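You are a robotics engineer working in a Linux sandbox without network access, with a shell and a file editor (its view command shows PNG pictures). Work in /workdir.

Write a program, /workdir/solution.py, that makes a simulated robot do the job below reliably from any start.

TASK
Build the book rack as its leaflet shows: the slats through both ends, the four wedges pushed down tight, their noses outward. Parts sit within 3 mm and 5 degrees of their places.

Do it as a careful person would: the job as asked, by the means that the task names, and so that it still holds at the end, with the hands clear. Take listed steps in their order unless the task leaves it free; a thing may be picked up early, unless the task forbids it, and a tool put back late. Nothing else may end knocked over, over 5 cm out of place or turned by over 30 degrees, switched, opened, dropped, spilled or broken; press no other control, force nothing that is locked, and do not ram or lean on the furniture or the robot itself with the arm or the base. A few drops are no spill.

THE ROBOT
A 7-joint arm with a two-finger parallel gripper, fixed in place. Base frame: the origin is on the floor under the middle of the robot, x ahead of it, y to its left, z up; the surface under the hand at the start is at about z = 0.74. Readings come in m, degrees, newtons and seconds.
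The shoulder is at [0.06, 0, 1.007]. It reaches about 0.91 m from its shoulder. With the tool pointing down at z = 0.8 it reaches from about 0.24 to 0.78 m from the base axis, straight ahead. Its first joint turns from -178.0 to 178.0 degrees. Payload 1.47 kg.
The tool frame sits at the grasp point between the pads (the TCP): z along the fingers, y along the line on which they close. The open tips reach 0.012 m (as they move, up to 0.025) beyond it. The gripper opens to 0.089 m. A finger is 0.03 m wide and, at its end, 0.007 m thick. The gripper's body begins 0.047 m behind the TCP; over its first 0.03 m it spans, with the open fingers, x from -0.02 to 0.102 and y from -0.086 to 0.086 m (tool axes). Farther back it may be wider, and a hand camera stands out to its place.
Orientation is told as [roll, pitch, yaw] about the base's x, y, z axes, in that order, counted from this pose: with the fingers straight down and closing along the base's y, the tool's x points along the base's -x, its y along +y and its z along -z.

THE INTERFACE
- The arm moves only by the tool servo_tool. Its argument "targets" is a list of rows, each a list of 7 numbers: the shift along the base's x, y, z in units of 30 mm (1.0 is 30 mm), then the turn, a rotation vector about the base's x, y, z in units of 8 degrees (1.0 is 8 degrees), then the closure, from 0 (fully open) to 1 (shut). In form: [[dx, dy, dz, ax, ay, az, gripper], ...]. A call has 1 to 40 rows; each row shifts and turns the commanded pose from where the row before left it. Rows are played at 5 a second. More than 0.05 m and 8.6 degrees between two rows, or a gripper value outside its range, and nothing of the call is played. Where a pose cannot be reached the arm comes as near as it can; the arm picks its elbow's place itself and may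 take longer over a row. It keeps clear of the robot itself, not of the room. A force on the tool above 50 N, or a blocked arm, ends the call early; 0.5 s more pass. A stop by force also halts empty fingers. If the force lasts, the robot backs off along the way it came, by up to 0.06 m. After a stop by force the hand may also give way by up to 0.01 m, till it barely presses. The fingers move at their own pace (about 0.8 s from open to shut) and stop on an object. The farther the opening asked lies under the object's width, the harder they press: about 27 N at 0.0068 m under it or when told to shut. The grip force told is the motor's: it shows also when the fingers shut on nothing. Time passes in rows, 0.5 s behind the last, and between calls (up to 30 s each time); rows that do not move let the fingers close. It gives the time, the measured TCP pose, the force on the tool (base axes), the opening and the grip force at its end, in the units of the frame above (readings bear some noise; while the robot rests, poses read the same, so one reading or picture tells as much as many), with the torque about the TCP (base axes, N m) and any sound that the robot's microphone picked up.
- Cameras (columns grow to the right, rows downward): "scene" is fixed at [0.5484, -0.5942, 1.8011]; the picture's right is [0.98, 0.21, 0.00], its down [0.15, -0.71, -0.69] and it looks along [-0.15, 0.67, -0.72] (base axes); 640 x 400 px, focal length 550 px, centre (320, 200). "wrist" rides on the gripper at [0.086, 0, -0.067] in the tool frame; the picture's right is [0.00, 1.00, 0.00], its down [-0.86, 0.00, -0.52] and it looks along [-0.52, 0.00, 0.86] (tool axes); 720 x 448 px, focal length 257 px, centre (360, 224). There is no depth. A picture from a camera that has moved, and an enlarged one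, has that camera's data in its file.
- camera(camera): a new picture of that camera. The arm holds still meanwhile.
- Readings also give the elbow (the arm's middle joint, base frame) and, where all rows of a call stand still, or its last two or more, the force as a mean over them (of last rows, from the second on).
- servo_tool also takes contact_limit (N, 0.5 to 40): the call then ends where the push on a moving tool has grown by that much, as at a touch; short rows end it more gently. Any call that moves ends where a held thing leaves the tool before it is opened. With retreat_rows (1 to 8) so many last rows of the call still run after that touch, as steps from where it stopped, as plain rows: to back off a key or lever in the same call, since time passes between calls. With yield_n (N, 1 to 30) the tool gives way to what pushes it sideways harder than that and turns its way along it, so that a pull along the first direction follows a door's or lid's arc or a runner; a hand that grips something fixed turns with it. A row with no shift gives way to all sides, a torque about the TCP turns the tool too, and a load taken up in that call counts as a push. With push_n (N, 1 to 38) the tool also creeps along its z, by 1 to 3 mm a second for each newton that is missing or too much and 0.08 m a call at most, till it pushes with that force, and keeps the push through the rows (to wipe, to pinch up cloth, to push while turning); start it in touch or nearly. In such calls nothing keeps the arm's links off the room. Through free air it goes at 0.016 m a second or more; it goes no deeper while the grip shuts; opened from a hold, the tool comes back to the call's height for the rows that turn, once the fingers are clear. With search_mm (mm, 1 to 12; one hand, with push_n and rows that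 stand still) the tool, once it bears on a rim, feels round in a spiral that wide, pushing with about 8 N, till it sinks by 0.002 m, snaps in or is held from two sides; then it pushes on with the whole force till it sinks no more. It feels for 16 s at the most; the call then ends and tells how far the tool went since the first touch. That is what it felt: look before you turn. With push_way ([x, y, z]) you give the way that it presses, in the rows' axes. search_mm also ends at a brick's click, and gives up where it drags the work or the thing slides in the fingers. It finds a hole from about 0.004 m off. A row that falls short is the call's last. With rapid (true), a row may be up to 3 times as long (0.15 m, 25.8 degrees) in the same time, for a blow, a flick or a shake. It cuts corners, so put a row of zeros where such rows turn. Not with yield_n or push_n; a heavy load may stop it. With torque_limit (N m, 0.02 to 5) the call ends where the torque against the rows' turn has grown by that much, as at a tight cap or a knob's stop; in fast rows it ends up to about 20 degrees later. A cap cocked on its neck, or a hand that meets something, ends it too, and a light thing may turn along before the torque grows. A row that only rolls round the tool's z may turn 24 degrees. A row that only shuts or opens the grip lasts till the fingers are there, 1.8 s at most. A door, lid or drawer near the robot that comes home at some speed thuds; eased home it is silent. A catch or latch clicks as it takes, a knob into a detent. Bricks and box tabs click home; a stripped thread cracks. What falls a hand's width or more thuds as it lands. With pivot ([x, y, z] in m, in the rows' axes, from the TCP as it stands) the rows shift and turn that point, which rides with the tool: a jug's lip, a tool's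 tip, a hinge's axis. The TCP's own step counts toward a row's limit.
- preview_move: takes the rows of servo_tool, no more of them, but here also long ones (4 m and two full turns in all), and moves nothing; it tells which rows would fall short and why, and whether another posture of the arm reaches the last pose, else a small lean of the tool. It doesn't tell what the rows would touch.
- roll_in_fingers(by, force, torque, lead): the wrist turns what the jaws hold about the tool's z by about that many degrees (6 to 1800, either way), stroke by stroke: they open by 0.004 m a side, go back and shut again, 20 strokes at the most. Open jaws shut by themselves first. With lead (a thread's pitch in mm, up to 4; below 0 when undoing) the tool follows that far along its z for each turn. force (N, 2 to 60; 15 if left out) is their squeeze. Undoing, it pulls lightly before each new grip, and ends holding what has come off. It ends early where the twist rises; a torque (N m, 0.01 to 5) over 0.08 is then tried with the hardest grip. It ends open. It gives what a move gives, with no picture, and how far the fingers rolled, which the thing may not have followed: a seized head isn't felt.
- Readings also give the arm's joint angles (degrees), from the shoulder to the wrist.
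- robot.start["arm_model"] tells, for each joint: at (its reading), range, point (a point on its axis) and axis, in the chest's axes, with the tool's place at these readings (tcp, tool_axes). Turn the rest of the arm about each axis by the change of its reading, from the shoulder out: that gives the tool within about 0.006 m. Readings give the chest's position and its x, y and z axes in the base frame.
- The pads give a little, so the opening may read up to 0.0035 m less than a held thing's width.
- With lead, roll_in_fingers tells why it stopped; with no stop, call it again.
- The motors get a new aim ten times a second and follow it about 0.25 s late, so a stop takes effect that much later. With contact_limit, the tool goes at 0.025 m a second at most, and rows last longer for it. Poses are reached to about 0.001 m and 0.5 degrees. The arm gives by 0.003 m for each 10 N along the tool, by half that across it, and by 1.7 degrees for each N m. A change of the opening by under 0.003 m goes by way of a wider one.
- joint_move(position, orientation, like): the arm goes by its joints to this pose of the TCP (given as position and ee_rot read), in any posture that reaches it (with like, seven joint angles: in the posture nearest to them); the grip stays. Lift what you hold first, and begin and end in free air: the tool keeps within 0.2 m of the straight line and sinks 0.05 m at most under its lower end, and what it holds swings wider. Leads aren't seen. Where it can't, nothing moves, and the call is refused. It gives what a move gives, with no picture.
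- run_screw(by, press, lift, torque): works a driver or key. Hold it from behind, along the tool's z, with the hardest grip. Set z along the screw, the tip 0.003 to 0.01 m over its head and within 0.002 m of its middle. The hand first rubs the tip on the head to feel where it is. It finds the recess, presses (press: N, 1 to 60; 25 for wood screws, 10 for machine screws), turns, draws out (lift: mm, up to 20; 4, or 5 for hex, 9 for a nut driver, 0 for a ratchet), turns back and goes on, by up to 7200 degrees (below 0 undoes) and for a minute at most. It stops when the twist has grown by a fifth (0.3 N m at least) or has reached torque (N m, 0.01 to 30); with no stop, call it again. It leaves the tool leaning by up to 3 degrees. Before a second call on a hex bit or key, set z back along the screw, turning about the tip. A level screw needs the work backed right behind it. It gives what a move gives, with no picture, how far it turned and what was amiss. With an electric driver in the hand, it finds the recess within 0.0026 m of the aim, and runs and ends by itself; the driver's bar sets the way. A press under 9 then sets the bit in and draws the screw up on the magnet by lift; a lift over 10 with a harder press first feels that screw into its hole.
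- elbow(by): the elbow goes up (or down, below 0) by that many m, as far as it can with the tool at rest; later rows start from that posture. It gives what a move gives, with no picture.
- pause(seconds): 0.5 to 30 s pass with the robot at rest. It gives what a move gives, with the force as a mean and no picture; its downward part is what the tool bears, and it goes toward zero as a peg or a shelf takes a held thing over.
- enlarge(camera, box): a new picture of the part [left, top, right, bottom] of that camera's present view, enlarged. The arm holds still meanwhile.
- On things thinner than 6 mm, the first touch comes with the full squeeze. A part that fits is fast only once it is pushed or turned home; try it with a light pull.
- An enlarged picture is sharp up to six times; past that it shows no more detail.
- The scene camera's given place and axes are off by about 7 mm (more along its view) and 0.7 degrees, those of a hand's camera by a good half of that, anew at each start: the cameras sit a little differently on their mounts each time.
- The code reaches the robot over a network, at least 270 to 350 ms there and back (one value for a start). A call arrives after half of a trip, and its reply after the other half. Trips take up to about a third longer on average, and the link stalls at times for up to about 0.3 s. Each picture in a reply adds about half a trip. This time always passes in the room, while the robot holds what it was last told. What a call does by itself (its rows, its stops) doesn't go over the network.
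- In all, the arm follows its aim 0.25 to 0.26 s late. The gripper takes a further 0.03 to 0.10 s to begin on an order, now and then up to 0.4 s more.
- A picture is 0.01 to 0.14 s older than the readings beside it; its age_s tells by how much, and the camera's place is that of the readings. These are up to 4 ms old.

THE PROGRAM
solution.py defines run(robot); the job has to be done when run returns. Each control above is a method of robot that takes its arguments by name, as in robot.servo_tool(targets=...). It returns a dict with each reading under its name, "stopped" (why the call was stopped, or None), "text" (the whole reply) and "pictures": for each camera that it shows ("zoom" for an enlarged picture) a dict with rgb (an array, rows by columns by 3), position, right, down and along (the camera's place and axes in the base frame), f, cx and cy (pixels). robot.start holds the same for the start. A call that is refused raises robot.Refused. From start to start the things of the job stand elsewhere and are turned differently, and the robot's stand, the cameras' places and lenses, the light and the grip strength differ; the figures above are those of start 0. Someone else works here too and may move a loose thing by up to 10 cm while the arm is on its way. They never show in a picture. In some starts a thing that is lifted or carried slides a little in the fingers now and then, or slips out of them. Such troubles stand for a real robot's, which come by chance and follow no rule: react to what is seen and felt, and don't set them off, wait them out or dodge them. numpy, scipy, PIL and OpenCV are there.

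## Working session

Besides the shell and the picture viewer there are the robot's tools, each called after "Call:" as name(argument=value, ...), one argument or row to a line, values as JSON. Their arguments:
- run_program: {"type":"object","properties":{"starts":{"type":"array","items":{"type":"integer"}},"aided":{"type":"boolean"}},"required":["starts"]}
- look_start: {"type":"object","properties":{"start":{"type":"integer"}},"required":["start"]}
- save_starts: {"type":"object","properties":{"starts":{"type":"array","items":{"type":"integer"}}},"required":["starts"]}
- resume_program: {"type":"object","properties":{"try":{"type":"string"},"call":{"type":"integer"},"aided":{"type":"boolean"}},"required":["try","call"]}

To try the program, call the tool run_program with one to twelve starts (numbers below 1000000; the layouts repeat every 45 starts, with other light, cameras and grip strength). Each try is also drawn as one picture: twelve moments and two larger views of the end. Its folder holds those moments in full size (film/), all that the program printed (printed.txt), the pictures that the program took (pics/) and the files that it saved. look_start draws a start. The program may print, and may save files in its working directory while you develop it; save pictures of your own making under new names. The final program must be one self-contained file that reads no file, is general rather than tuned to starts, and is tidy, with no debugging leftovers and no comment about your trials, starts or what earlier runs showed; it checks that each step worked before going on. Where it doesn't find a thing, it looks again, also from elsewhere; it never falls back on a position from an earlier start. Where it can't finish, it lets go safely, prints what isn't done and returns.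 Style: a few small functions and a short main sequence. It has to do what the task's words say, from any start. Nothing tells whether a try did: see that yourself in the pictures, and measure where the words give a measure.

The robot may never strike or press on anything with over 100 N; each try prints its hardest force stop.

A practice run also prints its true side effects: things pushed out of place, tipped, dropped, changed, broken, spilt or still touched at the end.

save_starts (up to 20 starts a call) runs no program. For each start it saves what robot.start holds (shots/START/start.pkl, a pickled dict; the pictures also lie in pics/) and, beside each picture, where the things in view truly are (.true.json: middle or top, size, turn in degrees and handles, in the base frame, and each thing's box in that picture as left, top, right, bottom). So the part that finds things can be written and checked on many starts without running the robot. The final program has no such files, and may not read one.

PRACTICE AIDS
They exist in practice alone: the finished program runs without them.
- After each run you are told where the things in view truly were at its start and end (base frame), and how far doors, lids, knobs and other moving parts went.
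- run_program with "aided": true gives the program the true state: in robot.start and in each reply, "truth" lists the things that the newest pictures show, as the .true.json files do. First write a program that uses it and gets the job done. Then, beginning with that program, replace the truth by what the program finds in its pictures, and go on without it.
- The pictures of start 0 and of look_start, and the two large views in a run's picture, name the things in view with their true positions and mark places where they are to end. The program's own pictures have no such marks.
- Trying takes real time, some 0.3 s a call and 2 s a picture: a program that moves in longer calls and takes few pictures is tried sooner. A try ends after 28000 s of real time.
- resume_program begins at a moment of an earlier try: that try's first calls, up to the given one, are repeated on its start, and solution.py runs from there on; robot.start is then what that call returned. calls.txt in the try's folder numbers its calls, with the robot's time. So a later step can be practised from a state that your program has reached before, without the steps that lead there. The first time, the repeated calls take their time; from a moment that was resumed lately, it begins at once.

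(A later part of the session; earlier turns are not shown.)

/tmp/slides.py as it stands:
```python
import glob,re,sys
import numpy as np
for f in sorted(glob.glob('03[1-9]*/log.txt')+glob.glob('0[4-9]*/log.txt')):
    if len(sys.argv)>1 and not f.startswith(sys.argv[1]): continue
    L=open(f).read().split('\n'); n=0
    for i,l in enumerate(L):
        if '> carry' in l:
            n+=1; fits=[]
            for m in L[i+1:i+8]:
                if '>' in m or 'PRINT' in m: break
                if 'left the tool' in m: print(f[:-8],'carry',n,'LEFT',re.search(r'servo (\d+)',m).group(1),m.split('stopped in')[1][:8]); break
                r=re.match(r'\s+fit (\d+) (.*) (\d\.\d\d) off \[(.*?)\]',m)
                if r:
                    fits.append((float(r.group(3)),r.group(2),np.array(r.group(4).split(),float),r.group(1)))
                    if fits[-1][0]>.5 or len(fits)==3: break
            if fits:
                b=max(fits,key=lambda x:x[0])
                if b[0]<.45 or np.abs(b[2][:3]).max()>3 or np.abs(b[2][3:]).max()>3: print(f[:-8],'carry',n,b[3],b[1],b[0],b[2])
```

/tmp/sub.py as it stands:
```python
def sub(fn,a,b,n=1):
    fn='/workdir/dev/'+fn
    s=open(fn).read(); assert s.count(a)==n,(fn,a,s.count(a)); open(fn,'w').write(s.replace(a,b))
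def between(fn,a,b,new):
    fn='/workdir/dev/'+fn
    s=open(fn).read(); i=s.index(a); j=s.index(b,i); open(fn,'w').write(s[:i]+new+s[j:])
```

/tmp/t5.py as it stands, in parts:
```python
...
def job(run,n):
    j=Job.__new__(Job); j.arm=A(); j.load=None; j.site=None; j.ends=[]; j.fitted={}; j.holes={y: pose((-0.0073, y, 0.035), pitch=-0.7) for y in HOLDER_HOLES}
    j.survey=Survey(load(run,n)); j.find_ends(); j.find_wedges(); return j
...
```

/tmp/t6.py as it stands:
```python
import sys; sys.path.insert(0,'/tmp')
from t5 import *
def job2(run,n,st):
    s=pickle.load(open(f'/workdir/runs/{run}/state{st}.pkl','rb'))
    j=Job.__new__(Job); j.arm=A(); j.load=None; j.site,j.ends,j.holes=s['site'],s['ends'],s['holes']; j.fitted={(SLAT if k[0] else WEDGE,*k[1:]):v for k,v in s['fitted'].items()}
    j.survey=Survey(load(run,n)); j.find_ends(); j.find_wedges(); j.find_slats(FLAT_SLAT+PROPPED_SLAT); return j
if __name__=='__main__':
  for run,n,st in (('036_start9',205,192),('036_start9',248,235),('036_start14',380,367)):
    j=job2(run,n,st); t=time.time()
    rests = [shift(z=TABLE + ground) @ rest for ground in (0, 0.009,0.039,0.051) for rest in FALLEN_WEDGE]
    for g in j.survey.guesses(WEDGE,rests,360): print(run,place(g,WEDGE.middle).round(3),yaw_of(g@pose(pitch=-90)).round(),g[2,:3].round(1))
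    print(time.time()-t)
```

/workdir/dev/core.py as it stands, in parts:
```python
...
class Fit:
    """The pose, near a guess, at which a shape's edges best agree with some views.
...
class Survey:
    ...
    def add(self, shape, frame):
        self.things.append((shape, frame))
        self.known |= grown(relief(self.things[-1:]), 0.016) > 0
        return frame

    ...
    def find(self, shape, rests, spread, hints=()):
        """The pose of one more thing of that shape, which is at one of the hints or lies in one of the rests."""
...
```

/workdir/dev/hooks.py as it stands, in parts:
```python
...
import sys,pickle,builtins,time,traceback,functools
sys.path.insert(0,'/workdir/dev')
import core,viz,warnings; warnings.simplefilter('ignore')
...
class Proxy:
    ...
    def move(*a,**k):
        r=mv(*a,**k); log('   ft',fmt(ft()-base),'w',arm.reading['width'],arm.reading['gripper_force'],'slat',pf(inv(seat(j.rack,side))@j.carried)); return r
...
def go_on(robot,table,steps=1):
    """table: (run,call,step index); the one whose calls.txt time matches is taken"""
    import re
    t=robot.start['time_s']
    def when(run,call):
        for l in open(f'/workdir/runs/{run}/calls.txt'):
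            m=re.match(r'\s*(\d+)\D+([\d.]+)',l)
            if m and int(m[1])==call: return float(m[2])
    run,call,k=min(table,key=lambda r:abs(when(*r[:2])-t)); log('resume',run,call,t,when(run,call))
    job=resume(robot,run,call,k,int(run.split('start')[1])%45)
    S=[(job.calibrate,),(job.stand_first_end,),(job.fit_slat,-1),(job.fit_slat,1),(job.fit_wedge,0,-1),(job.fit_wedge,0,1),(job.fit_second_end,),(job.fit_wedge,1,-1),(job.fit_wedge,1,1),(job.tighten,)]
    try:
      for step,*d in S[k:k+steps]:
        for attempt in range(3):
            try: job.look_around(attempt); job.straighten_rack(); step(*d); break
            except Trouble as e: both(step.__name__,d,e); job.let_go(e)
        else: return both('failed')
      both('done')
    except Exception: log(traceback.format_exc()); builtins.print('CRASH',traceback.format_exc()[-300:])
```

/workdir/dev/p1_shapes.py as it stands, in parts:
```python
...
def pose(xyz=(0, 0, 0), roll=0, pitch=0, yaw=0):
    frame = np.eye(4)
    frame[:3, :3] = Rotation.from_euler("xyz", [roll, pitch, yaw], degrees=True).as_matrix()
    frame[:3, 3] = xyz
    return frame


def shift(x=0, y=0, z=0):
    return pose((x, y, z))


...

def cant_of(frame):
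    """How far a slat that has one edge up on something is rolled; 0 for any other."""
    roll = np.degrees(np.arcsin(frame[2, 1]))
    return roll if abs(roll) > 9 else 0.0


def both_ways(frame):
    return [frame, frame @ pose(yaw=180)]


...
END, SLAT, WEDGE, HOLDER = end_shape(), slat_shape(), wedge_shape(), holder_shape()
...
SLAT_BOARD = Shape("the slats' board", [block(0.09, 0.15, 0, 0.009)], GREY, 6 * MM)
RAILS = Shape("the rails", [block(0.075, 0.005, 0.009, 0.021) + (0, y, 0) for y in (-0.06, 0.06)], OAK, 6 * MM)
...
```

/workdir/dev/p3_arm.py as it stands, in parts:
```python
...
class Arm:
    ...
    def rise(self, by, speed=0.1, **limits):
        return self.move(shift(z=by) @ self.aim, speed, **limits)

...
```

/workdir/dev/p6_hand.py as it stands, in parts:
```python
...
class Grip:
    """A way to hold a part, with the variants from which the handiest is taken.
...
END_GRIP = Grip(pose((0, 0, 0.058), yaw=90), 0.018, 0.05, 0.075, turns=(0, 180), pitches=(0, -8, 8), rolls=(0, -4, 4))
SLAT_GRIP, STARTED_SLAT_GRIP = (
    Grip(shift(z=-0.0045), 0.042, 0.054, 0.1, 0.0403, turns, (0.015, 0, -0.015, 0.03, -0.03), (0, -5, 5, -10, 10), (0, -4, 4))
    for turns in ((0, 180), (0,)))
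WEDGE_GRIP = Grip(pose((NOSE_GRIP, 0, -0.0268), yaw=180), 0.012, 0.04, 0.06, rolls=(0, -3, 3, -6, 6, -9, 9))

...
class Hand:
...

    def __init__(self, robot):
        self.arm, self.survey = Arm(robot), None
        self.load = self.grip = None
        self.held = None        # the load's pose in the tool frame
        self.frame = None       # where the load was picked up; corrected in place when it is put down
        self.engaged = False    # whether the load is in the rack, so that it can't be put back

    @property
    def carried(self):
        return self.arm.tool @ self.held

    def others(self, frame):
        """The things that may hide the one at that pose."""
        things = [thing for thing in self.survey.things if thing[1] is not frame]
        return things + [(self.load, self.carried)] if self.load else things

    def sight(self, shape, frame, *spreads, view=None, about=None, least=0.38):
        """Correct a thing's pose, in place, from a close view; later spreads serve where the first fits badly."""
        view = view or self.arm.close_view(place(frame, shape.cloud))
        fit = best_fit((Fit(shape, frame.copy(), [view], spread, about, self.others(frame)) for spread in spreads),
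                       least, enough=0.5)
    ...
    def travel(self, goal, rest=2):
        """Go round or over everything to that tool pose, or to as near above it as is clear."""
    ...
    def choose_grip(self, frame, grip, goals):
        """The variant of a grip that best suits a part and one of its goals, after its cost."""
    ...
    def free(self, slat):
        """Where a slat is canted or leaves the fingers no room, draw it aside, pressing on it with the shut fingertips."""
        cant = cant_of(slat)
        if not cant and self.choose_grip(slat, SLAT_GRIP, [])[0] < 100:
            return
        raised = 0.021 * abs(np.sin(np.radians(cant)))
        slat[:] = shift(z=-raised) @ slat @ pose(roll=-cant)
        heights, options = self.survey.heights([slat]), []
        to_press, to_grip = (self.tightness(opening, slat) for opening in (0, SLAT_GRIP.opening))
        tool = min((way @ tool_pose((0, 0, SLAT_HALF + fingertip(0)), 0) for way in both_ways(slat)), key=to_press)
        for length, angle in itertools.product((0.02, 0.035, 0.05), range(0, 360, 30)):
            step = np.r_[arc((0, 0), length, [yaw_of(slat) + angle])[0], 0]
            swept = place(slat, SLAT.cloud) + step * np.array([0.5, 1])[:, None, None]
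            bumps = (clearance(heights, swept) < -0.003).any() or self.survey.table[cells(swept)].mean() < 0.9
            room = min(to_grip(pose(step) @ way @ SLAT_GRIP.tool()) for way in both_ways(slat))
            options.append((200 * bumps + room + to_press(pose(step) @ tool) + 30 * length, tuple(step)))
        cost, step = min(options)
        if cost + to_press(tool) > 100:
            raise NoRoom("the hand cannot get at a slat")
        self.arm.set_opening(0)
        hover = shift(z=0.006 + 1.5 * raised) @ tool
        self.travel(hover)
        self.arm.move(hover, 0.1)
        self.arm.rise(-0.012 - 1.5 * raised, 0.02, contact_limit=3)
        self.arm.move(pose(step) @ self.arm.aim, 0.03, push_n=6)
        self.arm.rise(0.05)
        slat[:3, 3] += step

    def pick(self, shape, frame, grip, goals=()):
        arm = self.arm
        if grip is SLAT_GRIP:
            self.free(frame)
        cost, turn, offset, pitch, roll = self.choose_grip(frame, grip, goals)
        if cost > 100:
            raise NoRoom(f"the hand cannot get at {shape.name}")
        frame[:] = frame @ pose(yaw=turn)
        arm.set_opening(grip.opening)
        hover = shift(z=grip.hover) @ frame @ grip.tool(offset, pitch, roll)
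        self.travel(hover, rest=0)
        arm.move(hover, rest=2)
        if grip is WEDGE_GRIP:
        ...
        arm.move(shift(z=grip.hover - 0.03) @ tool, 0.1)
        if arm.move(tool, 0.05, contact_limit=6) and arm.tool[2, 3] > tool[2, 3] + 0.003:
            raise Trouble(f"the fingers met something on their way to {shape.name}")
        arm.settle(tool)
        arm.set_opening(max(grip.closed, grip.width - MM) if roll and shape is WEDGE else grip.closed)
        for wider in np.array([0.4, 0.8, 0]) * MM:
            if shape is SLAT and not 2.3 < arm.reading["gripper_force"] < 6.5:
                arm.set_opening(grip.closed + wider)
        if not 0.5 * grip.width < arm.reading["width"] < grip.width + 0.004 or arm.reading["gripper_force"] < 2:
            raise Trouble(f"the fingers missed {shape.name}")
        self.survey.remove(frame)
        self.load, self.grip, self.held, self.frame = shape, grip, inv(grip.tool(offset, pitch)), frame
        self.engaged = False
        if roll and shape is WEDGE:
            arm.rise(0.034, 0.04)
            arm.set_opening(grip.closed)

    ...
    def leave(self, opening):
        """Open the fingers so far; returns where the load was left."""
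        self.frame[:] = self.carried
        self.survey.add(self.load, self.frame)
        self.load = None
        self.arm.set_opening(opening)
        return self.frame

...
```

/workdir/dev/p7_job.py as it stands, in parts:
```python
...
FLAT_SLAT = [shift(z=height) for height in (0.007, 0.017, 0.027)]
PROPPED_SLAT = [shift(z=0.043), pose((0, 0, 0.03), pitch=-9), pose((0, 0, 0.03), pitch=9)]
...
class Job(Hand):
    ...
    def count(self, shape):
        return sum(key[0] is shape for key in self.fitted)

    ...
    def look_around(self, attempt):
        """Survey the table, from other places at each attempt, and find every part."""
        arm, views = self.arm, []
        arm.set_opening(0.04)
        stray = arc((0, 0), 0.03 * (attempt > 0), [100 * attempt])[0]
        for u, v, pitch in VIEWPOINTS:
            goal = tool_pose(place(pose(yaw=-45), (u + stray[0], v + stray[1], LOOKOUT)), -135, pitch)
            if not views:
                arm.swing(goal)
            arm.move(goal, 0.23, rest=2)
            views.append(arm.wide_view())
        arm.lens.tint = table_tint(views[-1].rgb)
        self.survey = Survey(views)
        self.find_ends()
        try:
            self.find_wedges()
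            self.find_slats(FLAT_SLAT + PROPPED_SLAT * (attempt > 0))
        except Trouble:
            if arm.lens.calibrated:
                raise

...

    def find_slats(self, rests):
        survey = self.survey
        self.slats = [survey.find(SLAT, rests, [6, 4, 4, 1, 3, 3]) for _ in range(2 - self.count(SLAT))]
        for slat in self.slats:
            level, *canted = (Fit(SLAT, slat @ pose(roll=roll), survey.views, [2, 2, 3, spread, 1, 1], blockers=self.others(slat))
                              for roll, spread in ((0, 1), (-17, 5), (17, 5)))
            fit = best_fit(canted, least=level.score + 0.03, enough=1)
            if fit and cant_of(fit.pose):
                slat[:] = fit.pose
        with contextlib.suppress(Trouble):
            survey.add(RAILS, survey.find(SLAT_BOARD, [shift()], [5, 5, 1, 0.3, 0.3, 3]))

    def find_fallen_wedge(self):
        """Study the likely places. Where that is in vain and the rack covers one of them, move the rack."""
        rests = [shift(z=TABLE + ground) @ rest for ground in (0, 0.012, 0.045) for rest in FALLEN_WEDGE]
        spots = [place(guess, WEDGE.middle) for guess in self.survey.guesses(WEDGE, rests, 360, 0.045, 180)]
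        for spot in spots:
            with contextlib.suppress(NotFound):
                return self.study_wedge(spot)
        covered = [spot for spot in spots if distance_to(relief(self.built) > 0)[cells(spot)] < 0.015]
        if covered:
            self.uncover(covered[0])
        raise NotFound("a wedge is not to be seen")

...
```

```bash
cd /workdir/runs; cut -c1-200 050_start104/log.txt; echo; cut -c1-200 051_start104/log.txt | grep -v "route\|   fit" | head -90
```

```text
resume 049_start104 138 317.0 317.0
> look_around 0 c0
   c3 t324 joint 0 {} at [ 98.7 523.1 1090.4] [0.0, 21.9, -134.9] F [0.3, 1.7, 0.3]  w 0.0395  [87.6, -3.6, 4.2, 106.4, -17.4, 62.9, 52.7]
   survey end 0.53 end 0.60 holder 0.50 slat 0.57 slat 0.56 slat 0.61 slat 0.53 board 0.61 | t340
   ends [390.3 508.8 741.2 0. 0. -49. ] [299.2 318.3 741.4 0. 0. 133.4] slats [212.3 557.5 763.3 -20.4 -2.6 125.3] wedges 4
> fit_slat 1 c13
 > park a slat [212.3 557.5 763.3 -20.4 -2.6 125.3] c13
  > pick a slat [212.3 557.5 763.3 -20.4 -2.6 125.3] c13
   > free [212.3 557.5 763.3 -20.4 -2.6 125.3] c13
   route z 1090..1090..919 goal [ 213.1 556.3 802.8 -234.7 -2.6 -0. ] turn -100 bend 0
   c17 t361 servo 10 {'cont': 3} at [213.8 556.1 795.4] [-0.2, -2.5, 125.2] F [-1.1, -0.7, 0.1]  w 0.0 stopped in row 6: TOUCH 
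   c18 t364 servo 14 {'push': 6} at [172.3 528.7 774. ] [-0.2, -2.5, 125.2] F [-0.1, 1.2, 1.4]  w 0.0  
   route z 917..917..917 goal [ 163.4 540.1 875.8 -234.7 -2.6 -0. ] turn 0 bend 0
   fit 1 a slat 0.07 off [-0.3 -0.5 -0.2 0. 0.4 -1.6] pose [172.1 528.6 755.8 0.1 -2.3 123.7]
PRINT g [1] a slat is not where it was
> let_go a slat is not where it was c24
> look_around 1 c26
   survey end 0.54 end 0.61 holder 0.48 slat 0.55 slat 0.56 slat 0.59 slat 0.50 board 0.61 | t401
   ends [390.2 508.9 741.5 0. 0. -49. ] [299.1 318.4 741.7 0. 0. 133.4] slats [209.5 554.7 762.6 -18.5 0.2 141.7] wedges 4
> fit_slat 1 c39
 > park a slat [209.5 554.7 762.6 -18.5 0.2 141.7] c39
  > pick a slat [209.5 554.7 762.6 -18.5 0.2 141.7] c39
   > free [209.5 554.7 762.6 -18.5 0.2 141.7] c39
   route z 1090..1090..918 goal [ 209.5 554.7 801.8 -218.3 0.2 -0. ] turn -83 bend 0
   c43 t419 servo 9 {'cont': 3} at [209.8 554.5 793.8] [0.2, 0.3, 141.9] F [-0.4, -0.3, 1.3]  w 0.0 stopped in row 6: TOUCH 
   c44 t423 servo 14 {'push': 6} at [202.7 505.2 773.7] [0.2, 0.3, 141.9] F [-0.4, -0.6, 0.4]  w 0.0  
   route z 916..916..916 goal [214.1 496. 875.1 -38.3 -0.2 0. ] turn 180 bend 0
   fit 2 a slat 0.12 off [-0. -3.2 -0.2 0.1 0. -0.2] pose [200.3 502.7 755.7 0.1 -0.2 -38.5]
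PRINT g [1] a slat is not where it was
> let_go a slat is not where it was c50
> look_around 2 c52
   survey end 0.54 end 0.59 holder 0.47 slat 0.60 slat 0.60 slat 0.62 slat 0.58 board 0.60 | t467
   ends [390.3 508.9 741.4 0. 0. -49. ] [299.4 318.2 741.4 0. 0. 133.7] slats [209.3 548.8 761.8 -0.4 0.1 141.7] wedges 4
> fit_slat 1 c65
 > pick a slat [209.3 548.8 761.8 -0.4 0.1 141.7] c65
  > free [209.3 548.8 761.8 -0.4 0.1 141.7] c65
   route z 1090..1090..918 goal [224.2 536.9 883.3 -38.3 9.9 0.4] turn 97 bend 0
   fit 3 a slat 0.54 off [-0.3 0.6 1.5 0.2 0.1 0.1] pose [209.4 549.5 763.3 0.6 0. -38.3]
   opening 40.3 -> 43.5 F 8.2
   opening 40.7 -> 43.5 F 8.1
   opening 41.1 -> 43.5 F 7.9
   opening 40.3 -> 43.5 F 7.7
   held: width 0.0435 grip 7.7 [ 15.1 0. 24.5 180. 10. 180. ]
 > carry [551.9 418.8 846.4 0. -8. 131. ] c75
   route z 862..916..870 goal [ 541.4 430.8 870.4 -229.  2.  0. ] turn -191 bend 165
   c76 t495 servo 7 {} at [225. 538.4 849.6] [0.1, 10.2, -38.3] F [0.1, 0.2, 1.2]  w 0.04 stopped in row 7: the held thing left the tool 
PRINT g [1] it slipped out of the fingers
> let_go it slipped out of the fingers c76
PRINT failed

resume 049_start104 334 733.8 734.1
> look_around 0 c0
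   c3 t740 joint 0 {} at [ 98.2 522.9 1090.9] [0.0, 22.3, -134.9] F [0.4, 1.7, 0.3]  w 0.0399  [84.4, -3.8, 7.4, 106.6, -17.6, 62.6, 52.9]
   survey end 0.49 end 0.60 holder 0.52 board 0.62 | t756
   ends [388.7 510.6 741.6 0. 0. -48.1] [299.1 318.5 741.7 0. 0. 133.5] slats wedges 3
> fit_wedge 0 -1 c13
 > retrieve_wedge c17
  > find_fallen_wedge c17
   > study_wedge [0.38800087 0.36406043 0.7459    ] c17
   cream 1558 c24
   studied wedge 0.28 wedge 0.23 wedge 0.26 wedge 0.23 wedge 0.36 wedge 0.68 wedge 0.34 wedge 0.49 [382.4 334. 746.4 90.1 -0.1 12. ]
  > park_wedge [382.4 334. 745.9 90. 0. 12. ] c24
   > pick a wedge [382.4 334. 745.9 90. 0. 12. ] c24
   c29 t820 servo 5 {'cont': 6} at [384.6 368.1 768.9] [0.0, -0.4, -168.3] F [0.6, -0.1, 0.0]  w 0.0758 stopped in row 5: TOUCH 
PRINT g [0, -1] the fingers met something on their way to a wedge
> let_go the fingers met something on their way to a wedge c29
> look_around 1 c31
   c43 t846 servo 13 {} at [ 328.2 336.4 1089.2] [0.0, 22.0, -134.7] F [0.1, -0.4, 0.2] [-0.33, 0.34, 0.45] w 0.0397 stopped in row 13: the held thing left the tool heard: thud 
PRINT g [0, -1] it slipped out of the fingers
> let_go it slipped out of the fingers c43
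> look_around 2 c45
   survey end 0.49 end 0.60 holder 0.49 board 0.61 | t873
   ends [388.7 510.9 741.6 0. 0. -48.1] [299.1 317.9 741.8 0. 0. 133.6] slats wedges 3
> fit_wedge 0 -1 c58
 > retrieve_wedge c62
  > find_fallen_wedge c62
   > study_wedge [0.36328814 0.3087906  0.75107905] c62
   cream 1408 c71
   studied wedge 0.50 wedge 0.29 wedge 0.48 wedge 0.36 wedge 0.73 wedge 0.40 wedge 0.63 wedge 0.37 [384.2 284.1 767.4 1.5 75.5 -45.2]
  > pick a wedge [384.2 284.2 766.3 -0. 75. -46.7] c73
   held: width 0.0118 grip 27.5 [ -1.8 0. 2.7 180. -30. 180. ]
  > stow [569. 32.2 814.4 0. 0. 130.8] c79
   > carry [569. 32.2 847.4 0. 0. 130.8] c79
   > feed [569. 32.2 847.4 0. 0. 130.8] c84
   c90 t966 servo 6 {'cont': 3} at [570.7 29.8 834.2] [-0.1, -30.1, 130.9] F [-0.3, 0.1, 0.2]  w 0.0118  
   c91 t968 servo 4 {'cont': 3} at [570.8 29.9 825.1] [-0.1, -30.1, 130.9] F [0.3, 0.2, 0.0]  w 0.0118  
 > pick a wedge [569.6 31.5 814.4 0. 0. 130.8] c93
   held: width 0.0122 grip 28.0 [-23. 0. -2. 180. 0. -0.]
 > insert_wedge 0 -1 c103
  > carry [337.8 518.5 896.5 -0. 0.1 131.8] c103
  > feed [356.9 497. 860.8 0. -0. 131.8] c110
   c113 t1011 servo 6 {'cont': 3} at [341.1 514.8 843.6] [0.3, -1.5, -48.3] F [-0.1, 0.0, -0.3]  w 0.0122  
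   c114 t1013 servo 6 {'cont': 4} at [341.6 513.2 830.3] [0.3, -1.5, -48.3] F [-0.5, 1.0, -0.7]  w 0.0122  
 > press [357.3 495.5 832.9 -0. -0. 131.6] [358.1 496. 826.4 0. -0. 131.8] c116
   c119 t1022 servo 14 {'push': 1} at [341.4 512.6 853.6] [-0.1, 0.1, -48.3] F [0.4, 0.6, 0.7] [0.18, -0.04, 0.1] w 0.0  
   c120 t1026 servo 14 {'push': 1} at [341.3 512.7 852.4] [-0.1, 0.1, -48.3] F [-0.1, 0.6, 0.9] [0.14, 0.06, 0.86] w 0.0  
   c121 t1030 servo 14 {'push': 1.3} at [341.3 512.6 851.8] [-0.1, 0.1, -48.3] F [-0.2, -0.5, 0.3] [0.03, 0.12, 1.19] w 0.0  
   c122 t1033 servo 14 {'push': 1.6} at [341.5 512.6 850.6] [-0.1, 0.0, -48.3] F [0.4, -0.8, 1.7] [0.11, 0.12, 1.46] w 0.0  
PRINT done
```

```bash
cd /workdir/dev; cat > /tmp/e51.py <<'EOF'
import sys; sys.path.insert(0,'/workdir/dev')
from sub import *
f='p6_hand.py'
sub(f,'''        """Where a slat is canted or leaves the fingers no room, draw it aside, pressing on it with the shut fingertips."""
        cant = cant_of(slat)
        if not cant and self.choose_grip(slat, SLAT_GRIP, [])[0] < 100:
            return
        raised = 0.021 * abs(np.sin(np.radians(cant)))
        slat[:] = shift(z=-raised) @ slat @ pose(roll=-cant)
''','''        """Where a slat leaves the fingers no room, draw it aside, pressing on it with the shut fingertips."""
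        if self.choose_grip(slat, SLAT_GRIP, [])[0] < 100:
            return
''')
sub(f,'''        hover = shift(z=0.006 + 1.5 * raised) @ tool
        self.travel(hover)
        self.arm.move(hover, 0.1)
        self.arm.rise(-0.012 - 1.5 * raised, 0.02, contact_limit=3)
''','''        self.travel(shift(z=0.006) @ tool)
        self.arm.move(shift(z=0.006) @ tool, 0.1)
        self.arm.rise(-0.012, 0.02, contact_limit=3)
''')
between(f,'SLAT_GRIP, STARTED_SLAT_GRIP = (','WEDGE_GRIP = ','''SLAT_GRIP, STARTED_SLAT_GRIP, CANTED_SLAT_GRIP = (
    Grip(shift(z=depth), 0.042, 0.054, 0.1, 0.0403, turns, (0.015, 0, -0.015, 0.03, -0.03), (0, -5, 5, -10, 10), (0, -4, 4))
    for depth, turns in ((-0.0045, (0, 180)), (-0.0045, (0,)), (0, (0, 180))))
''')
sub(f,'''        if grip is SLAT_GRIP:
            self.free(frame)
''','''        if grip is SLAT_GRIP and is_canted(frame):
            grip = CANTED_SLAT_GRIP
        elif grip is SLAT_GRIP:
            self.free(frame)
''')
sub(f,'''        self.load = None
        for step, size in ((self.arm.set_opening, min(self.arm.reading["width"] + 0.014, 0.06)), (self.arm.rise, 0.08)):
''','''        self.load, width = None, self.arm.reading["width"]
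        for step, size in ((self.arm.set_opening, width + 0.014 * (width < 0.05 or self.arm.gripping)), (self.arm.rise, 0.08)):
''')
sub('p3_arm.py','''    @property
    def twisted(self):''','''    @property
    def gripping(self):
        return self.reading["gripper_force"] > 2

    @property
    def twisted(self):''')
sub(f,'''grip.width + 0.004 or arm.reading["gripper_force"] < 2:''','''grip.width + 0.004 or not arm.gripping:''')
between('p1_shapes.py','def cant_of(frame):','def both_ways','''def is_canted(frame):
    """Whether a slat has one long edge up on something."""
    return abs(frame[2, 1]) > np.sin(np.radians(9))


''')
f='p7_job.py'
between(f,'    def find_slats(self, rests):','    def find_fallen_wedge','''    def find_slats(self, disturbed):
        survey, rests = self.survey, FLAT_SLAT + PROPPED_SLAT * disturbed
        self.slats = [survey.find(SLAT, rests, [6, 4, 4, 1, 3, 3]) for _ in range(2 - self.count(SLAT))]
        for slat in self.slats * disturbed:
            level, *rolled = (Fit(SLAT, slat @ pose(roll=roll), survey.views, [2, 2, 3, spread, 1, 1], slat, self.others(slat))
                              for roll, spread in ((0, 1), (-17, 5), (17, 5)))
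            fit = max(rolled, key=lambda fit: fit.score)
            if fit.score > level.score + 0.012 and is_canted(fit.pose):
                slat[:] = fit.pose
        with contextlib.suppress(Trouble):
            survey.add(RAILS, survey.find(SLAT_BOARD, [shift()], [5, 5, 1, 0.3, 0.3, 3]))

''')
sub(f,'self.find_slats(FLAT_SLAT + PROPPED_SLAT * (attempt > 0))','self.find_slats(attempt > 0)')
sub(f,'''        for slat in self.slats:
            with contextlib.suppress(NoRoom):
                self.free(slat)
''','''        for slat in itertools.filterfalse(is_canted, self.slats):
            with contextlib.suppress(NoRoom):
                self.free(slat)
''')
sub('hooks.py','''        for attempt in range(3):
            try: job.look_around(attempt)''','''        for attempt in range(1,5):
            try: job.look_around(attempt)''')
EOF
python3 /tmp/e51.py && python3 build.py && python3 -c "import core"; sed -i 's/j.find_slats(FLAT_SLAT+PROPPED_SLAT)/j.find_slats(True)/' /tmp/t6.py
```

```text
(no output)
```

Call:
resume_program(
  try="049_start104",
  call=138,
)

```text
start 104: the program ran to its end; ended at 484 s after 84 calls; force stops 0; side effects: none; picture: runs/052_start104/film.png
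truly, at the start (base frame, m): rack end middle [0.299, 0.319, 0.802], turned -46.0 degrees; rack end middle [0.41, 0.223, 0.802], turned 53.0 degrees; slat middle [0.219, 0.488, 0.746], turned -131.0 degrees; slat middle [0.156, 0.555, 0.767], turned 43.0 degrees; wedge middle [0.568, 0.033, 0.782], turned -49.0 degrees; wedge middle [0.61, 0.069, 0.782], turned -49.0 degrees; wedge middle [0.651, 0.105, 0.782], turned -49.0 degrees; wedge middle [0.693, 0.141, 0.782], turned -49.0 degrees; slat board middle [0.128, 0.586, 0.75], turned -47.0 degrees; duster middle [-0.08, 0.696, 0.758], its own corners [[-0.081, 0.784, 0.741], [0.032, 0.729, 0.753], [-0.126, 0.564, 0.741], [-0.185, 0.742, 0.741]], 34% lying open; orange t-shirt middle [0.081, 0.826, 0.783], its own corners (two of the hem, then the upper outer ends) [[0.154, 0.766, 0.744], [0.062, 0.821, 0.742], [0.228, 0.86, 0.752], [0.08, 0.733, 0.741]], the middle of its top edge [0.026, 0.927, 0.744], 12% lying open
truly, at the end (base frame, m): rack end middle [0.299, 0.319, 0.802], turned -46.0 degrees; rack end middle [0.388, 0.511, 0.802], turned -48.0 degrees; slat middle [0.424, 0.423, 0.783], turned 132.0 degrees; slat middle [0.471, 0.465, 0.783], turned -49.0 degrees; wedge middle [0.568, 0.033, 0.782], turned -49.0 degrees; wedge middle [0.61, 0.069, 0.782], turned -49.0 degrees; wedge middle [0.651, 0.105, 0.782], turned -49.0 degrees; wedge middle [0.693, 0.141, 0.782], turned -49.0 degrees; book rack leaflet middle [0.553, 0.634, 0.873], turned -52.0 degrees; slat board middle [0.128, 0.586, 0.75], turned -47.0 degrees
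g [1] it slipped out of the fingers
done
```

Call:
resume_program(
  try="049_start141",
  call=580,
)

```text
start 141: the program ran to its end; ended at 1964 s after 251 calls; force stops 0; side effects: none; picture: runs/053_start141/film.png
truly, at the start (base frame, m): rack end middle [0.188, 0.514, 0.802], turned 100.0 degrees; rack end middle [0.34, 0.422, 0.802], turned 123.0 degrees; slat middle [0.077, 0.749, 0.767], turned 46.0 degrees; slat middle [0.286, 0.688, 0.752], turned 127.0 degrees; wedge middle [0.523, 0.2, 0.782], turned -57.0 degrees; wedge middle [0.569, 0.23, 0.782], turned -57.0 degrees; wedge middle [0.615, 0.26, 0.782], turned -57.0 degrees; wedge middle [0.661, 0.29, 0.782], turned -57.0 degrees
truly, at the end (base frame, m): rack end middle [0.188, 0.514, 0.802], turned 100.0 degrees; rack end middle [0.295, 0.352, 0.802], turned -147.0 degrees; slat middle [0.352, 0.428, 0.784], turned 33.0 degrees; slat middle [0.388, 0.372, 0.784], turned 33.0 degrees; wedge middle [0.505, 0.202, 0.791], turned -148.0 degrees; wedge middle [0.295, 0.313, 0.794], turned -147.0 degrees; wedge middle [0.259, 0.368, 0.794], turned -147.0 degrees; wedge middle [0.652, 0.289, 0.782], turned -58.0 degrees; wedge board middle [0.561, 0.311, 0.759], turned -58.0 degrees; slat board middle [0.107, 0.72, 0.75], turned -44.0 degrees
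g [0, 1] a wedge is not to be seen
g [0, 1] it slipped out of the fingers
done
```

Call:
resume_program(
  try="049_start107",
  call=622,
)

```text
start 107: the program ran to its end; ended at 1694 s after 152 calls; force stops 0; side effects: none; picture: runs/054_start107/film.png
truly, at the start (base frame, m): rack end middle [0.377, 0.424, 0.802], turned 123.0 degrees; rack end middle [0.404, 0.219, 0.811], turned -133.0 degrees; slat middle [0.066, 0.594, 0.767], turned 71.0 degrees; slat middle [0.146, 0.567, 0.767], turned 71.0 degrees; wedge middle [0.443, 0.095, 0.782], turned -51.0 degrees; wedge middle [0.486, 0.13, 0.782], turned -51.0 degrees; wedge middle [0.528, 0.164, 0.782], turned -51.0 degrees; wedge middle [0.571, 0.199, 0.782], turned -51.0 degrees; slat board middle [0.106, 0.58, 0.75], turned -19.0 degrees
truly, at the end (base frame, m): rack end middle [0.26, 0.428, 0.802], turned -174.0 degrees; rack end middle [0.437, 0.447, 0.802], turned -174.0 degrees; slat middle [0.345, 0.47, 0.785], turned 6.0 degrees; slat middle [0.352, 0.405, 0.785], turned 6.0 degrees; wedge middle [0.243, 0.392, 0.793], turned -174.0 degrees; wedge middle [0.455, 0.482, 0.793], turned 6.0 degrees; wedge middle [0.235, 0.458, 0.793], turned -174.0 degrees; wedge middle [0.462, 0.417, 0.793], turned 6.0 degrees; wedge board middle [0.477, 0.21, 0.759], turned -52.0 degrees; book rack leaflet middle [0.448, 0.768, 0.873], turned -51.0 degrees; slat board middle [0.106, 0.58, 0.75], turned -19.0 degrees
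g [1, 1] it slipped out of the fingers
done
```

```bash
cd /workdir/runs; cut -c1-200 052_start104/log.txt | head -50; echo; cut -c1-200 053_start141/log.txt | grep -v "route\|   fit" | cut -c1-170 | head -90
```

```text
resume 049_start104 138 317.0 317.0
> look_around 1 c0
   c3 t324 joint 0 {} at [ 115.9 547.8 1090.2] [0.0, 21.9, -135.0] F [0.3, 1.7, 0.3]  w 0.0395  [94.9, 1.2, -5.0, 101.2, -17.1, 62.8, 50.7]
   survey end 0.54 end 0.61 holder 0.47 slat 0.54 slat 0.54 slat 0.63 slat 0.52 board 0.61 | t340
   ends [390.4 509.1 741.3 0. 0. -49.1] [299.1 318.2 741.5 0. 0. 133.5] slats [212.2 557.6 763.3 -20.2 -2.6 125.4] wedges 4
> fit_slat 1 c13
 > park a slat [212.2 557.6 763.3 -20.2 -2.6 125.4] c13
  > pick a slat [212.2 557.6 763.3 -20.2 -2.6 125.4] c13
   route z 1090..1090..927 goal [ 197.4 564.3 886.1 -234.6 -2.6 -20.2] turn -100 bend 0
   fit 1 a slat 0.68 off [-0.5 0.1 0.3 0.2 0.1 -0.1] pose [212.3 557.1 763.5 -20. -2.5 125.2]
   opening 40.3 -> 42.0 F 5.5
   held: width 0.042 grip 5.5 [ 15. 0. 23.7 180. 0. 180. ]
  > put [ 224. 472. 746. 0. 0. -133.] c20
   > carry [ 224. 472. 746. 0. 0. -133.] c20
   route z 810..811..786 goal [ 213.8 461. 769.7 -133.  0.  0. ] turn 102 bend 98
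   c22 t368 servo 24 {} at [169.6 454.3 804.9] [-8.1, -0.7, 178.6] F [-0.5, 0.0, -0.1]  w 0.0396 stopped in row 13: the held thing left the tool 
PRINT g [1] it slipped out of the fingers
> let_go it slipped out of the fingers c22
> look_around 2 c24
   survey end 0.55 end 0.60 holder 0.48 slat 0.63 slat 0.64 slat 0.64 slat 0.63 board 0.61 | t394
   ends [390.3 509. 741.4 0. 0. -49.1] [299.3 318.3 741.6 0. 0. 133.6] slats [201.3 517.6 756. -0.6 -3.3 147.3] wedges 4
> fit_slat 1 c37
 > park a slat [201.3 517.6 756. -0.6 -3.3 147.3] c37
  > pick a slat [201.3 517.6 756. -0.6 -3.3 147.3] c37
   > free [201.3 517.6 756. -0.6 -3.3 147.3] c37
   route z 1090..1090..917 goal [ 189.6 524.9 876. -212.7 -3.3 -0.6] turn -78 bend 0
   fit 2 a slat 0.73 off [-0.2 0.1 0.6 -0. 0.5 -0.1] pose [201.5 517.4 756.6 -0.6 -2.8 147.2]
   opening 40.3 -> 42.1 F 6.1
   held: width 0.0421 grip 6.1 [ 15. 0. 19.2 180. 0. 180. ]
  > put [ 224. 472. 746. 0. 0. -133.] c44
   > carry [ 224. 472. 746. 0. 0. -133.] c44
   route z 799..802..781 goal [ 213.8 461. 765.2 -133.  0.  0. ] turn 80 bend 98
   fit 3 a slat 0.70 off [ 0.6 -0. -0.8 -0.1 -0.9 -0. ] pose [ 224.1 470.8 761.5 -0.1 -0.7 -133.2]
   c49 t429 servo 4 {'cont': 3} at [214.2 460.9 767.2] [0.1, 1.3, -132.8] F [0.3, 0.0, -0.5]  w 0.0421 stopped in row 4: TOUCH 
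 > pick a slat [ 224.3 471.8 747.5 0.  0.4 -132.8] c51
  > free [ 224.3 471.8 747.5 0.  0.4 -132.8] c51
   route z 916..916..916 goal [ 214. 460.7 866.6 -132.8 0.4 0. ] turn -0 bend 0
   fit 4 a slat 0.75 off [ 0.1 0.7 1.1 -0.1 0.5 0. ] pose [ 224.8 471.2 748.6 -0.  0.8 -132.8]
   opening 40.3 -> 42.1 F 5.7
   held: width 0.0421 grip 5.7 [ 15. 0. 19.2 180. 0. 180. ]
 > carry [551.8 418.7 846.4 0. -8. 130.9] c59
   route z 783..897..868 goal [ 543.8 427.9 867.5 -229.1 -8.  0. ] turn -96 bend 165
   fit 5 a slat 0.68 off [-0. -0. -1.8 0. -1.2 0.1] pose [551.6 418.4 845.5 -0.1 -9.2 130.9]
   fit 6 an end 0.81 off [ 0.3 0.1 0. 0. 0. -0.6] pose [390.5 508.9 741.5 0. 0. -49.7]
   fit 7 a slat 0.68 off [-0.1 0. 0.8 -0. 0.4 0. ] pose [522. 404. 787.9 -0.1 0.3 130.5]
   base [-0.4 -0. -0.7 1.6 -1.3 -4. ] w 0.0421 5.7 slat [-59.9 -1.7 1.8 0. 0.8 0.6]
 > push_slat 1 0.06 c68
   ft [ 0.5 -0.2 0.4 -4.9 -2.5 4.9] w 0.0421 5.7 slat [-28.5 -0.8 0.5 0. 0.8 0.6]
   fit 8 a slat 0.68 off [ 0. 0. 0. 0. -0.9 -0.1] pose [492.6 440.9 786.7 0. 0. 130.8]
   bare 27.8

resume 049_start141 580 1344.0 1344.0
> look_around 1 c0
   c3 t1351 joint 0 {} at [ 115.9 547.6 1089.6] [0.3, 22.0, -134.6] F [0.3, -0.3, -0.1]  w 0.04  [95.6, 1.1, -5.7, 101.4, -17.3, 62.7, 50.6]
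   survey end 0.59 end 0.71 holder 0.66 board 0.70 | t1367
   ends [290.5 350.9 740.8 0. 0. 32.5] [188.8 514.5 741.4 0. 0. -80.1] slats wedges 2
> fit_wedge 0 1 c13
 > retrieve_wedge c17
  > find_fallen_wedge c17
   > study_wedge [0.48501179 0.42832875 0.75107905] c17
   cream 372 c27
   > study_wedge [0.45195567 0.39595892 0.7579    ] c27
   cream 223 c34
   > study_wedge [0.26804016 0.2839554  0.76050718] c34
   cream 0 c41
   > study_wedge [0.82798215 0.15605775 0.7909    ] c41
   cream 3400 c49
   > study_wedge [-0.06795984  0.6199554   0.76050718] c49
   cream 0 c58
   > study_wedge [0.30004016 0.2519554  0.76050718] c58
   cream 0 c66
   > uncover [0.48501179 0.42832875 0.75107905] c66
    > move_rack [311.4 428.2 740.9 0.1 -0.1 32.3] 0.02 c66
     > pick an end [290.7 350.9 740.9 0.1 -0.1 32.3] c66
   held: width 0.0178 grip 27.8 [ 0. -0. 83. 180. 0. -90.]
   c80 t1575 servo 4 {'cont': 3} at [311.1 427.1 824.5] [0.0, 0.0, 122.5] F [-1.0, -0.6, -2.2]  w 0.0178 stopped in row 4: TOUCH 
     > look_around 0 c82
   survey end 0.57 end 0.72 holder 0.63 board 0.70 | t1601
   ends [311.6 427.6 740.9 0. 0. 32.5] [188.7 514.6 740.9 0. 0. -80.1] slats wedges 2
PRINT g [0, 1] a wedge is not to be seen
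> let_go a wedge is not to be seen c95
> look_around 2 c97
   survey end 0.56 end 0.71 holder 0.65 board 0.70 | t1630
   ends [311.5 427.8 741.2 0. 0. 32.4] [188.7 514.5 741.3 0. 0. -80.1] slats wedges 2
> fit_wedge 0 1 c110
 > retrieve_wedge c114
  > find_fallen_wedge c114
   > study_wedge [0.48453193 0.42092133 0.75107905] c114
   cream 1504 c123
   studied wedge 0.35 wedge 0.28 wedge 0.31 wedge 0.25 wedge 0.50 wedge 0.53 wedge 0.40 wedge 0.78 [493. 449.4 747.6 -89.9 0. -28.3]
  > park_wedge [493. 449.4 745.9 -90. 0. -28.3] c123
   > pick a wedge [493. 449.4 745.9 -90. 0. -28.3] c123
   held: width 0.025 grip 27.8 [ 9.1 -12.3 20.9 90. -0. 90. ]
   > put [532.1 384.2 754.4 -90. 0. 27. ] c129
   c131 t1696 servo 13 {} at [499.4 436.6 829.7] [0.0, -0.1, -118.6] F [-1.0, -0.8, 0.0]  w 0.0002 stopped in row 1: the held thing left the tool 
PRINT g [0, 1] it slipped out of the fingers
> let_go it slipped out of the fingers c131
> look_around 3 c133
   survey end 0.57 end 0.72 holder 0.64 board 0.69 | t1722
   ends [311.4 427.6 740.9 0. 0. 32.5] [188.5 514.5 741. 0. 0. -80.1] slats wedges 2
> fit_wedge 0 1 c146
 > retrieve_wedge c150
  > find_fallen_wedge c150
   > study_wedge [0.48394723 0.41997054 0.7459    ] c150
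   cream 1469 c160
   studied wedge 0.32 wedge 0.27 wedge 0.28 wedge 0.23 wedge 0.44 wedge 0.53 wedge 0.41 wedge 0.77 [490.1 446. 746.7 -90.2 -1. -37. ]
  > park_wedge [490.1 446. 745.9 -90. 0. -37. ] c160
   > pick a wedge [490.1 446. 745.9 -90. 0. -37. ] c160
   held: width 0.0247 grip 27.6 [ 9.1 -12.3 20.9 90. -0. 90. ]
   > put [532.1 384.2 754.9 -90. 0. 27. ] c166
   c170 t1796 servo 4 {'cont': 3} at [547.9 382.3 775.9] [-0.1, 0.0, -62.9] F [0.4, -0.1, 0.4]  w 0.0247 stopped in row 4: TOUCH 
   > study_wedge [0.55270315 0.36453801 0.75496412] c172
   cream 1490 c180
   studied wedge 0.56 wedge 0.58 wedge 0.37 wedge 0.77 wedge 0.34 wedge 0.30 wedge 0.34 wedge 0.25 [533.3 384.2 756.4 -89.8 0.4 27.6]
  > pick a wedge [533.3 384.2 754.9 -90. 0. 27.6] c182
   held: width 0.0246 grip 27.7 [-18.4 12.3 15. 135. -0. -90. ]
  > stow [551.4 231.3 814.5 0. 0. 32.3] c188
   > carry [551.4 231.3 847.5 0. 0. 32.3] c188
   > feed [551.4 231.3 847.5 0. 0. 32.3] c192
   c193 t1856 servo 6 {'cont': 3} at [574. 218.1 830.9] [-0.4, -45.2, 122.4] F [-0.1, 0.0, -0.2]  w 0.0246  
   c194 t1857 servo 4 {'cont': 3} at [573.4 217.9 822.2] [-0.3, -45.2, 122.4] F [-0.5, -0.5, 2.5]  w 0.0246  
 > move_rack [296. 352. 740. 0. 0. 33.] 0.005 c196
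  > pick an end [311.4 427.6 741. 0. -0.1 32.4] c196
   held: width 0.0179 grip 27.8 [ 0. -0. 83. 180. 0. -90.]
   c209 t1885 servo 4 {'cont': 3} at [295. 352.1 823.7] [-0.1, -0.1, 122.8] F [0.0, 0.4, -2.4]  w 0.0179 stopped in row 4: TOUCH 
  > look_around 0 c211
   survey end 0.56 end 0.72 holder 0.61 board 0.69 | t1911
   ends [295.6 351.9 740.3 0. 0. 33. ] [188.7 514.6 740.7 0. 0. -80.1] slats wedges 3
 > pick a wedge [551.1 230.6 822.5 0. 0. 32.1] c224
   held: width 0.0116 grip 28.1 [-23. 0. -2. 180. 0. -0.]
 > insert_wedge 0 1 c232
  > carry [ 244.9 358.3 895.3 0.  0. -147. ] c232
  > feed [ 269. 374.4 859.7 -0. -0.1 -147.2] c239
   c243 t1947 servo 6 {'cont': 3} at [249.2 361.3 846.5] [0.0, -1.4, 32.5] F [-0.1, 0.2, -0.2]  w 0.0116  
   c244 t1949 servo 7 {'cont': 4} at [249.7 362.3 829.8] [0.0, -1.4, 32.5] F [0.1, 0.3, -0.1]  w 0.0116  
 > press [ 269.6 375.3 830.3 -0.2 -0.2 -147.5] [ 270.6 375. 825.4 -0. -0.1 -147.2] c246
   c249 t1959 servo 14 {'push': 1} at [251.7 362. 851.9] [-0.3, 0.4, 32.5] F [-0.5, -0.4, -0.2] [-0.1, -0.07, 0.04] w 0.0  
   c250 t1962 servo 14 {'push': 1} at [250.9 362.3 850.5] [-0.3, 0.3, 32.5] F [0.0, 0.6, 1.4] [0.34, 0.19, 0.99] w 0.0  
PRINT done
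```

```bash
cd /workdir/runs; for d in 03[1-9]_* 04[059]_*; do [ -f $d/log.txt ] && awk -v d=$d '/> pick/{w=$3" "$4} /left the tool/{print d, w, substr($0,1,110)}' $d/log.txt; done | cut -c1-170; python3 /tmp/slides.py 2>&1 | tail -30
```

```text
032_start1 a wedge    c387 t783 servo 40 {} at [650.6 229.2 857.9] [-0.3, 0.8, 123.5] F [0.7, 0.4, 0.1]  w 0.0 stopped in row 1: 
033_start3 a wedge    c433 t811 servo 7 {} at [769.8 138.8 849.9] [-6.3, 0.9, 128.3] F [-0.6, 0.1, 0.1]  w 0.0121 stopped in row 
033_start7 a slat    c202 t368 servo 30 {} at [329.8 321.9 821.6] [0.0, -7.7, -166.7] F [-3.4, 2.4, -1.9]  w 0.0422 stopped in r
036_start14 a wedge    c365 t708 servo 16 {} at [521.8 320. 895. ] [-0.2, -0.4, 132.8] F [-0.2, 0.6, 1.0] [0.08, -0.28, 0.24] w 0.
036_start15 a slat    c119 t255 servo 10 {} at [232.7 525. 799.8] [-0.6, 3.3, -101.1] F [0.1, 0.1, -0.2]  w 0.04 stopped in row 1
036_start5 a slat    c74 t162 servo 31 {} at [200.9 446.7 867.6] [-0.3, -5.6, 170.0] F [3.1, -1.1, -0.9]  w 0.0399 stopped in ro
036_start9 a wedge    c190 t362 servo 17 {} at [563.3 357.5 885.2] [-0.3, 0.0, 130.7] F [0.7, -0.4, 0.2]  w 0.0 stopped in row 15
039_start48 a wedge    c220 t437 servo 18 {} at [438.2 192.2 890.6] [-0.4, -0.2, 91.8] F [1.7, -0.1, -0.3]  w 0.0 stopped in row 1
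039_start48 a wedge    c356 t726 servo 32 {} at [603.9 423.7 847.3] [-0.2, -0.1, -136.8] F [-1.2, 1.8, -0.2]  w 0.0 stopped in row
039_start64 a slat    c122 t271 servo 20 {} at [162.7 611. 803.1] [0.0, 0.1, 45.5] F [0.4, 0.0, -0.2]  w 0.0409 stopped in row 2:
040_start100 a slat    c136 t285 servo 10 {} at [420.4 473.8 812.7] [-0.2, 3.1, -169.7] F [-0.5, -0.8, 0.0]  w 0.0397 stopped in r
040_start92 a wedge    c231 t534 servo 40 {} at [489.1 55.4 862.7] [-0.2, -24.2, -85.8] F [-0.6, 0.0, -0.9]  w 0.0 stopped in row 
040_start98 a slat    c126 t265 servo 16 {} at [391.5 508.9 853.1] [-0.4, -5.9, -158.0] F [1.3, -1.4, 0.7]  w 0.0396 stopped in r
045_start100 a slat    c182 t371 servo 19 {} at [405.1 548.9 854.7] [0.2, -6.4, -163.9] F [2.8, -1.2, 0.4]  w 0.0397 stopped in ro
045_start100 a slat    c229 t466 servo 10 {} at [407. 468.1 812.1] [-0.2, 3.1, -172.2] F [1.0, -0.2, 1.0]  w 0.0409 stopped in row
045_start100 a wedge    c753 t1743 servo 33 {} at [499.9 489.9 864. ] [0.3, 8.0, 162.7] F [3.0, -2.1, -0.5]  w 0.0 stopped in row 1
045_start100 a wedge    c818 t1900 servo 35 {} at [621.9 345.2 832. ] [-0.3, -6.3, 147.8] F [1.3, -2.7, 0.1]  w 0.0 stopped in row 
045_start100 a wedge    c905 t2132 servo 15 {} at [470.2 573.9 782.7] [0.2, 0.0, 164.2] F [0.2, -0.9, -0.2]  w 0.0 stopped in row 1
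045_start98 a wedge    c259 t559 servo 40 {} at [553.2 317. 861.6] [0.1, 0.2, -143.7] F [0.2, 1.6, 0.4]  w 0.0001 stopped in row 2
045_start98 a wedge    c462 t1039 servo 39 {} at [477.7 341.1 874.1] [0.2, 0.4, -57.1] F [-0.6, 3.5, 1.4]  w 0.0 stopped in row 22
045_start99 a wedge    c431 t942 servo 20 {} at [531.1 334.6 887.3] [0.2, 0.0, 137.1] F [-0.6, 0.8, 0.0]  w 0.0 stopped in row 18:
045_start99 a wedge    c593 t1321 servo 38 {} at [270.4 518.4 872.4] [0.1, 0.5, -127.0] F [0.4, -0.8, 1.3]  w 0.0001 stopped in ro
049_start104 a slat    c136 t313 servo 40 {} at [268.8 535.3 829. ] [0.0, -3.9, -94.7] F [0.9, -0.5, 0.4]  w 0.0399 stopped in row
049_start104 a slat    c184 t418 servo 2 {} at [222.4 540.5 806.8] [0.0, 11.7, -54.5] F [0.8, -0.4, -0.2]  w 0.0404 stopped in row
049_start104 a slat    c209 t473 servo 2 {} at [227.5 532.1 795. ] [0.2, 0.2, -46.1] F [-0.1, 1.4, 1.1]  w 0.0412 stopped in row 2
049_start104 a slat    c259 t579 servo 2 {} at [225.8 530.2 795.2] [0.0, -0.8, -47.7] F [-0.6, -0.3, 0.5]  w 0.04 stopped in row 2
049_start135 a slat    c75 t173 servo 16 {} at [388.6 415.7 849.2] [-0.4, -4.6, -98.9] F [1.6, -0.7, 0.3]  w 0.0403 stopped in row
049_start135 a slat    c153 t310 servo 16 {} at [127.9 545.9 801.2] [0.1, 0.0, -124.9] F [-0.6, 0.1, -0.4]  w 0.0398 stopped in ro
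049_start135 a wedge    c436 t908 servo 40 {} at [551.6 20.8 860.3] [-0.1, 0.3, -51.1] F [0.8, -0.2, 0.2]  w 0.0001 stopped in row 
049_start141 a wedge    c227 t484 servo 15 {} at [576.2 372.3 799. ] [0.1, -0.4, 142.9] F [-0.6, 0.4, -0.4] [-0.24, -0.49, 0.04] w 
049_start141 a wedge    c289 t642 servo 40 {} at [517. 226.5 862.5] [-0.1, -23.4, -63.7] F [0.5, -0.6, 0.7]  w 0.0 stopped in row 3
049_start141 a wedge    c325 t731 servo 35 {} at [472.4 255.4 822. ] [-0.1, 0.1, -69.8] F [-0.4, -0.9, 0.0]  w 0.0 stopped in row 2
049_start141 a wedge    c448 t1031 servo 8 {} at [278.3 302.5 865.4] [0.1, 8.3, 32.3] F [-0.7, -0.4, -0.4] [0.23, -0.46, -0.21] w 0
045_start98 carry 7 LEFT 40  row 25:
045_start98 carry 8 56 a wedge 0.75 [ 0.2  5.6  1.7  6.  -0.1 -0. ]
045_start98 carry 14 LEFT 39  row 22:
045_start99 carry 5 144 a wedge 0.52 [ 0.4  3.8  0.   2.2 -0.4 -0. ]
045_start99 carry 10 LEFT 20  row 18:
045_start99 carry 15 LEFT 38  row 31:
045_start99 carry 16 206 a wedge 0.52 [-0.9 -1.9 -0.   0.  -0.   3.7]
046_start95 carry 2 LEFT 40  row 27:
046_start95 carry 4 17 a wedge 0.39 [ 0.5  0.1  0.9 -0.   0.2 -0. ]
047_start97 carry 2 11 a wedge 0.57 [-0.6 -0.1 -0.7 -0.1 -4.4  0. ]
048_start94 carry 2 12 a wedge 0.68 [ 0.5 -0.2 -1.  -0.1 -5.6  0. ]
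049_start104 carry 3 LEFT 40  row 28:
049_start104 carry 4 LEFT 2  row 2: 
049_start104 carry 5 LEFT 2  row 2: 
049_start104 carry 6 LEFT 2  row 2: 
049_start104 carry 7 36 a slat 0.68 [-0.9 -0.  -6.5  0.  -2.5  0.1]
049_start107 carry 3 29 a slat 0.69 [ 0.1  0.  -7.   0.  -2.5  0. ]
049_start107 carry 9 69 a wedge 0.71 [ 0.1  0.1 -3.2  0.1 -1.  -0. ]
049_start109 carry 16 158 a wedge 0.65 [-0.2 -0.2  1.4 -0.1 -5.3  0. ]
049_start135 carry 2 LEFT 16  row 11:
049_start135 carry 4 LEFT 16  row 2: 
049_start135 carry 11 LEFT 40  row 1: 
049_start136 carry 13 95 a wedge 0.78 [ 3.9 -0.2  1.4  0.  -1.1  0. ]
049_start136 carry 14 106 a wedge 0.69 [-5.7 -0.1 -0.8 -0.1 -5.4  0. ]
049_start141 carry 3 22 a slat 0.8 [ 0.2  0.5 -4.1 -0.  -2.  -0.1]
049_start141 carry 6 LEFT 40  row 34:
049_start141 carry 8 71 a wedge 0.45 [-3.4 -0.2 -4.1  0.   1.7  0. ]
050_start104 carry 1 LEFT 7  row 7: 
052_start104 carry 1 LEFT 24  row 13:
054_start107 carry 1 LEFT 39  row 23:
```

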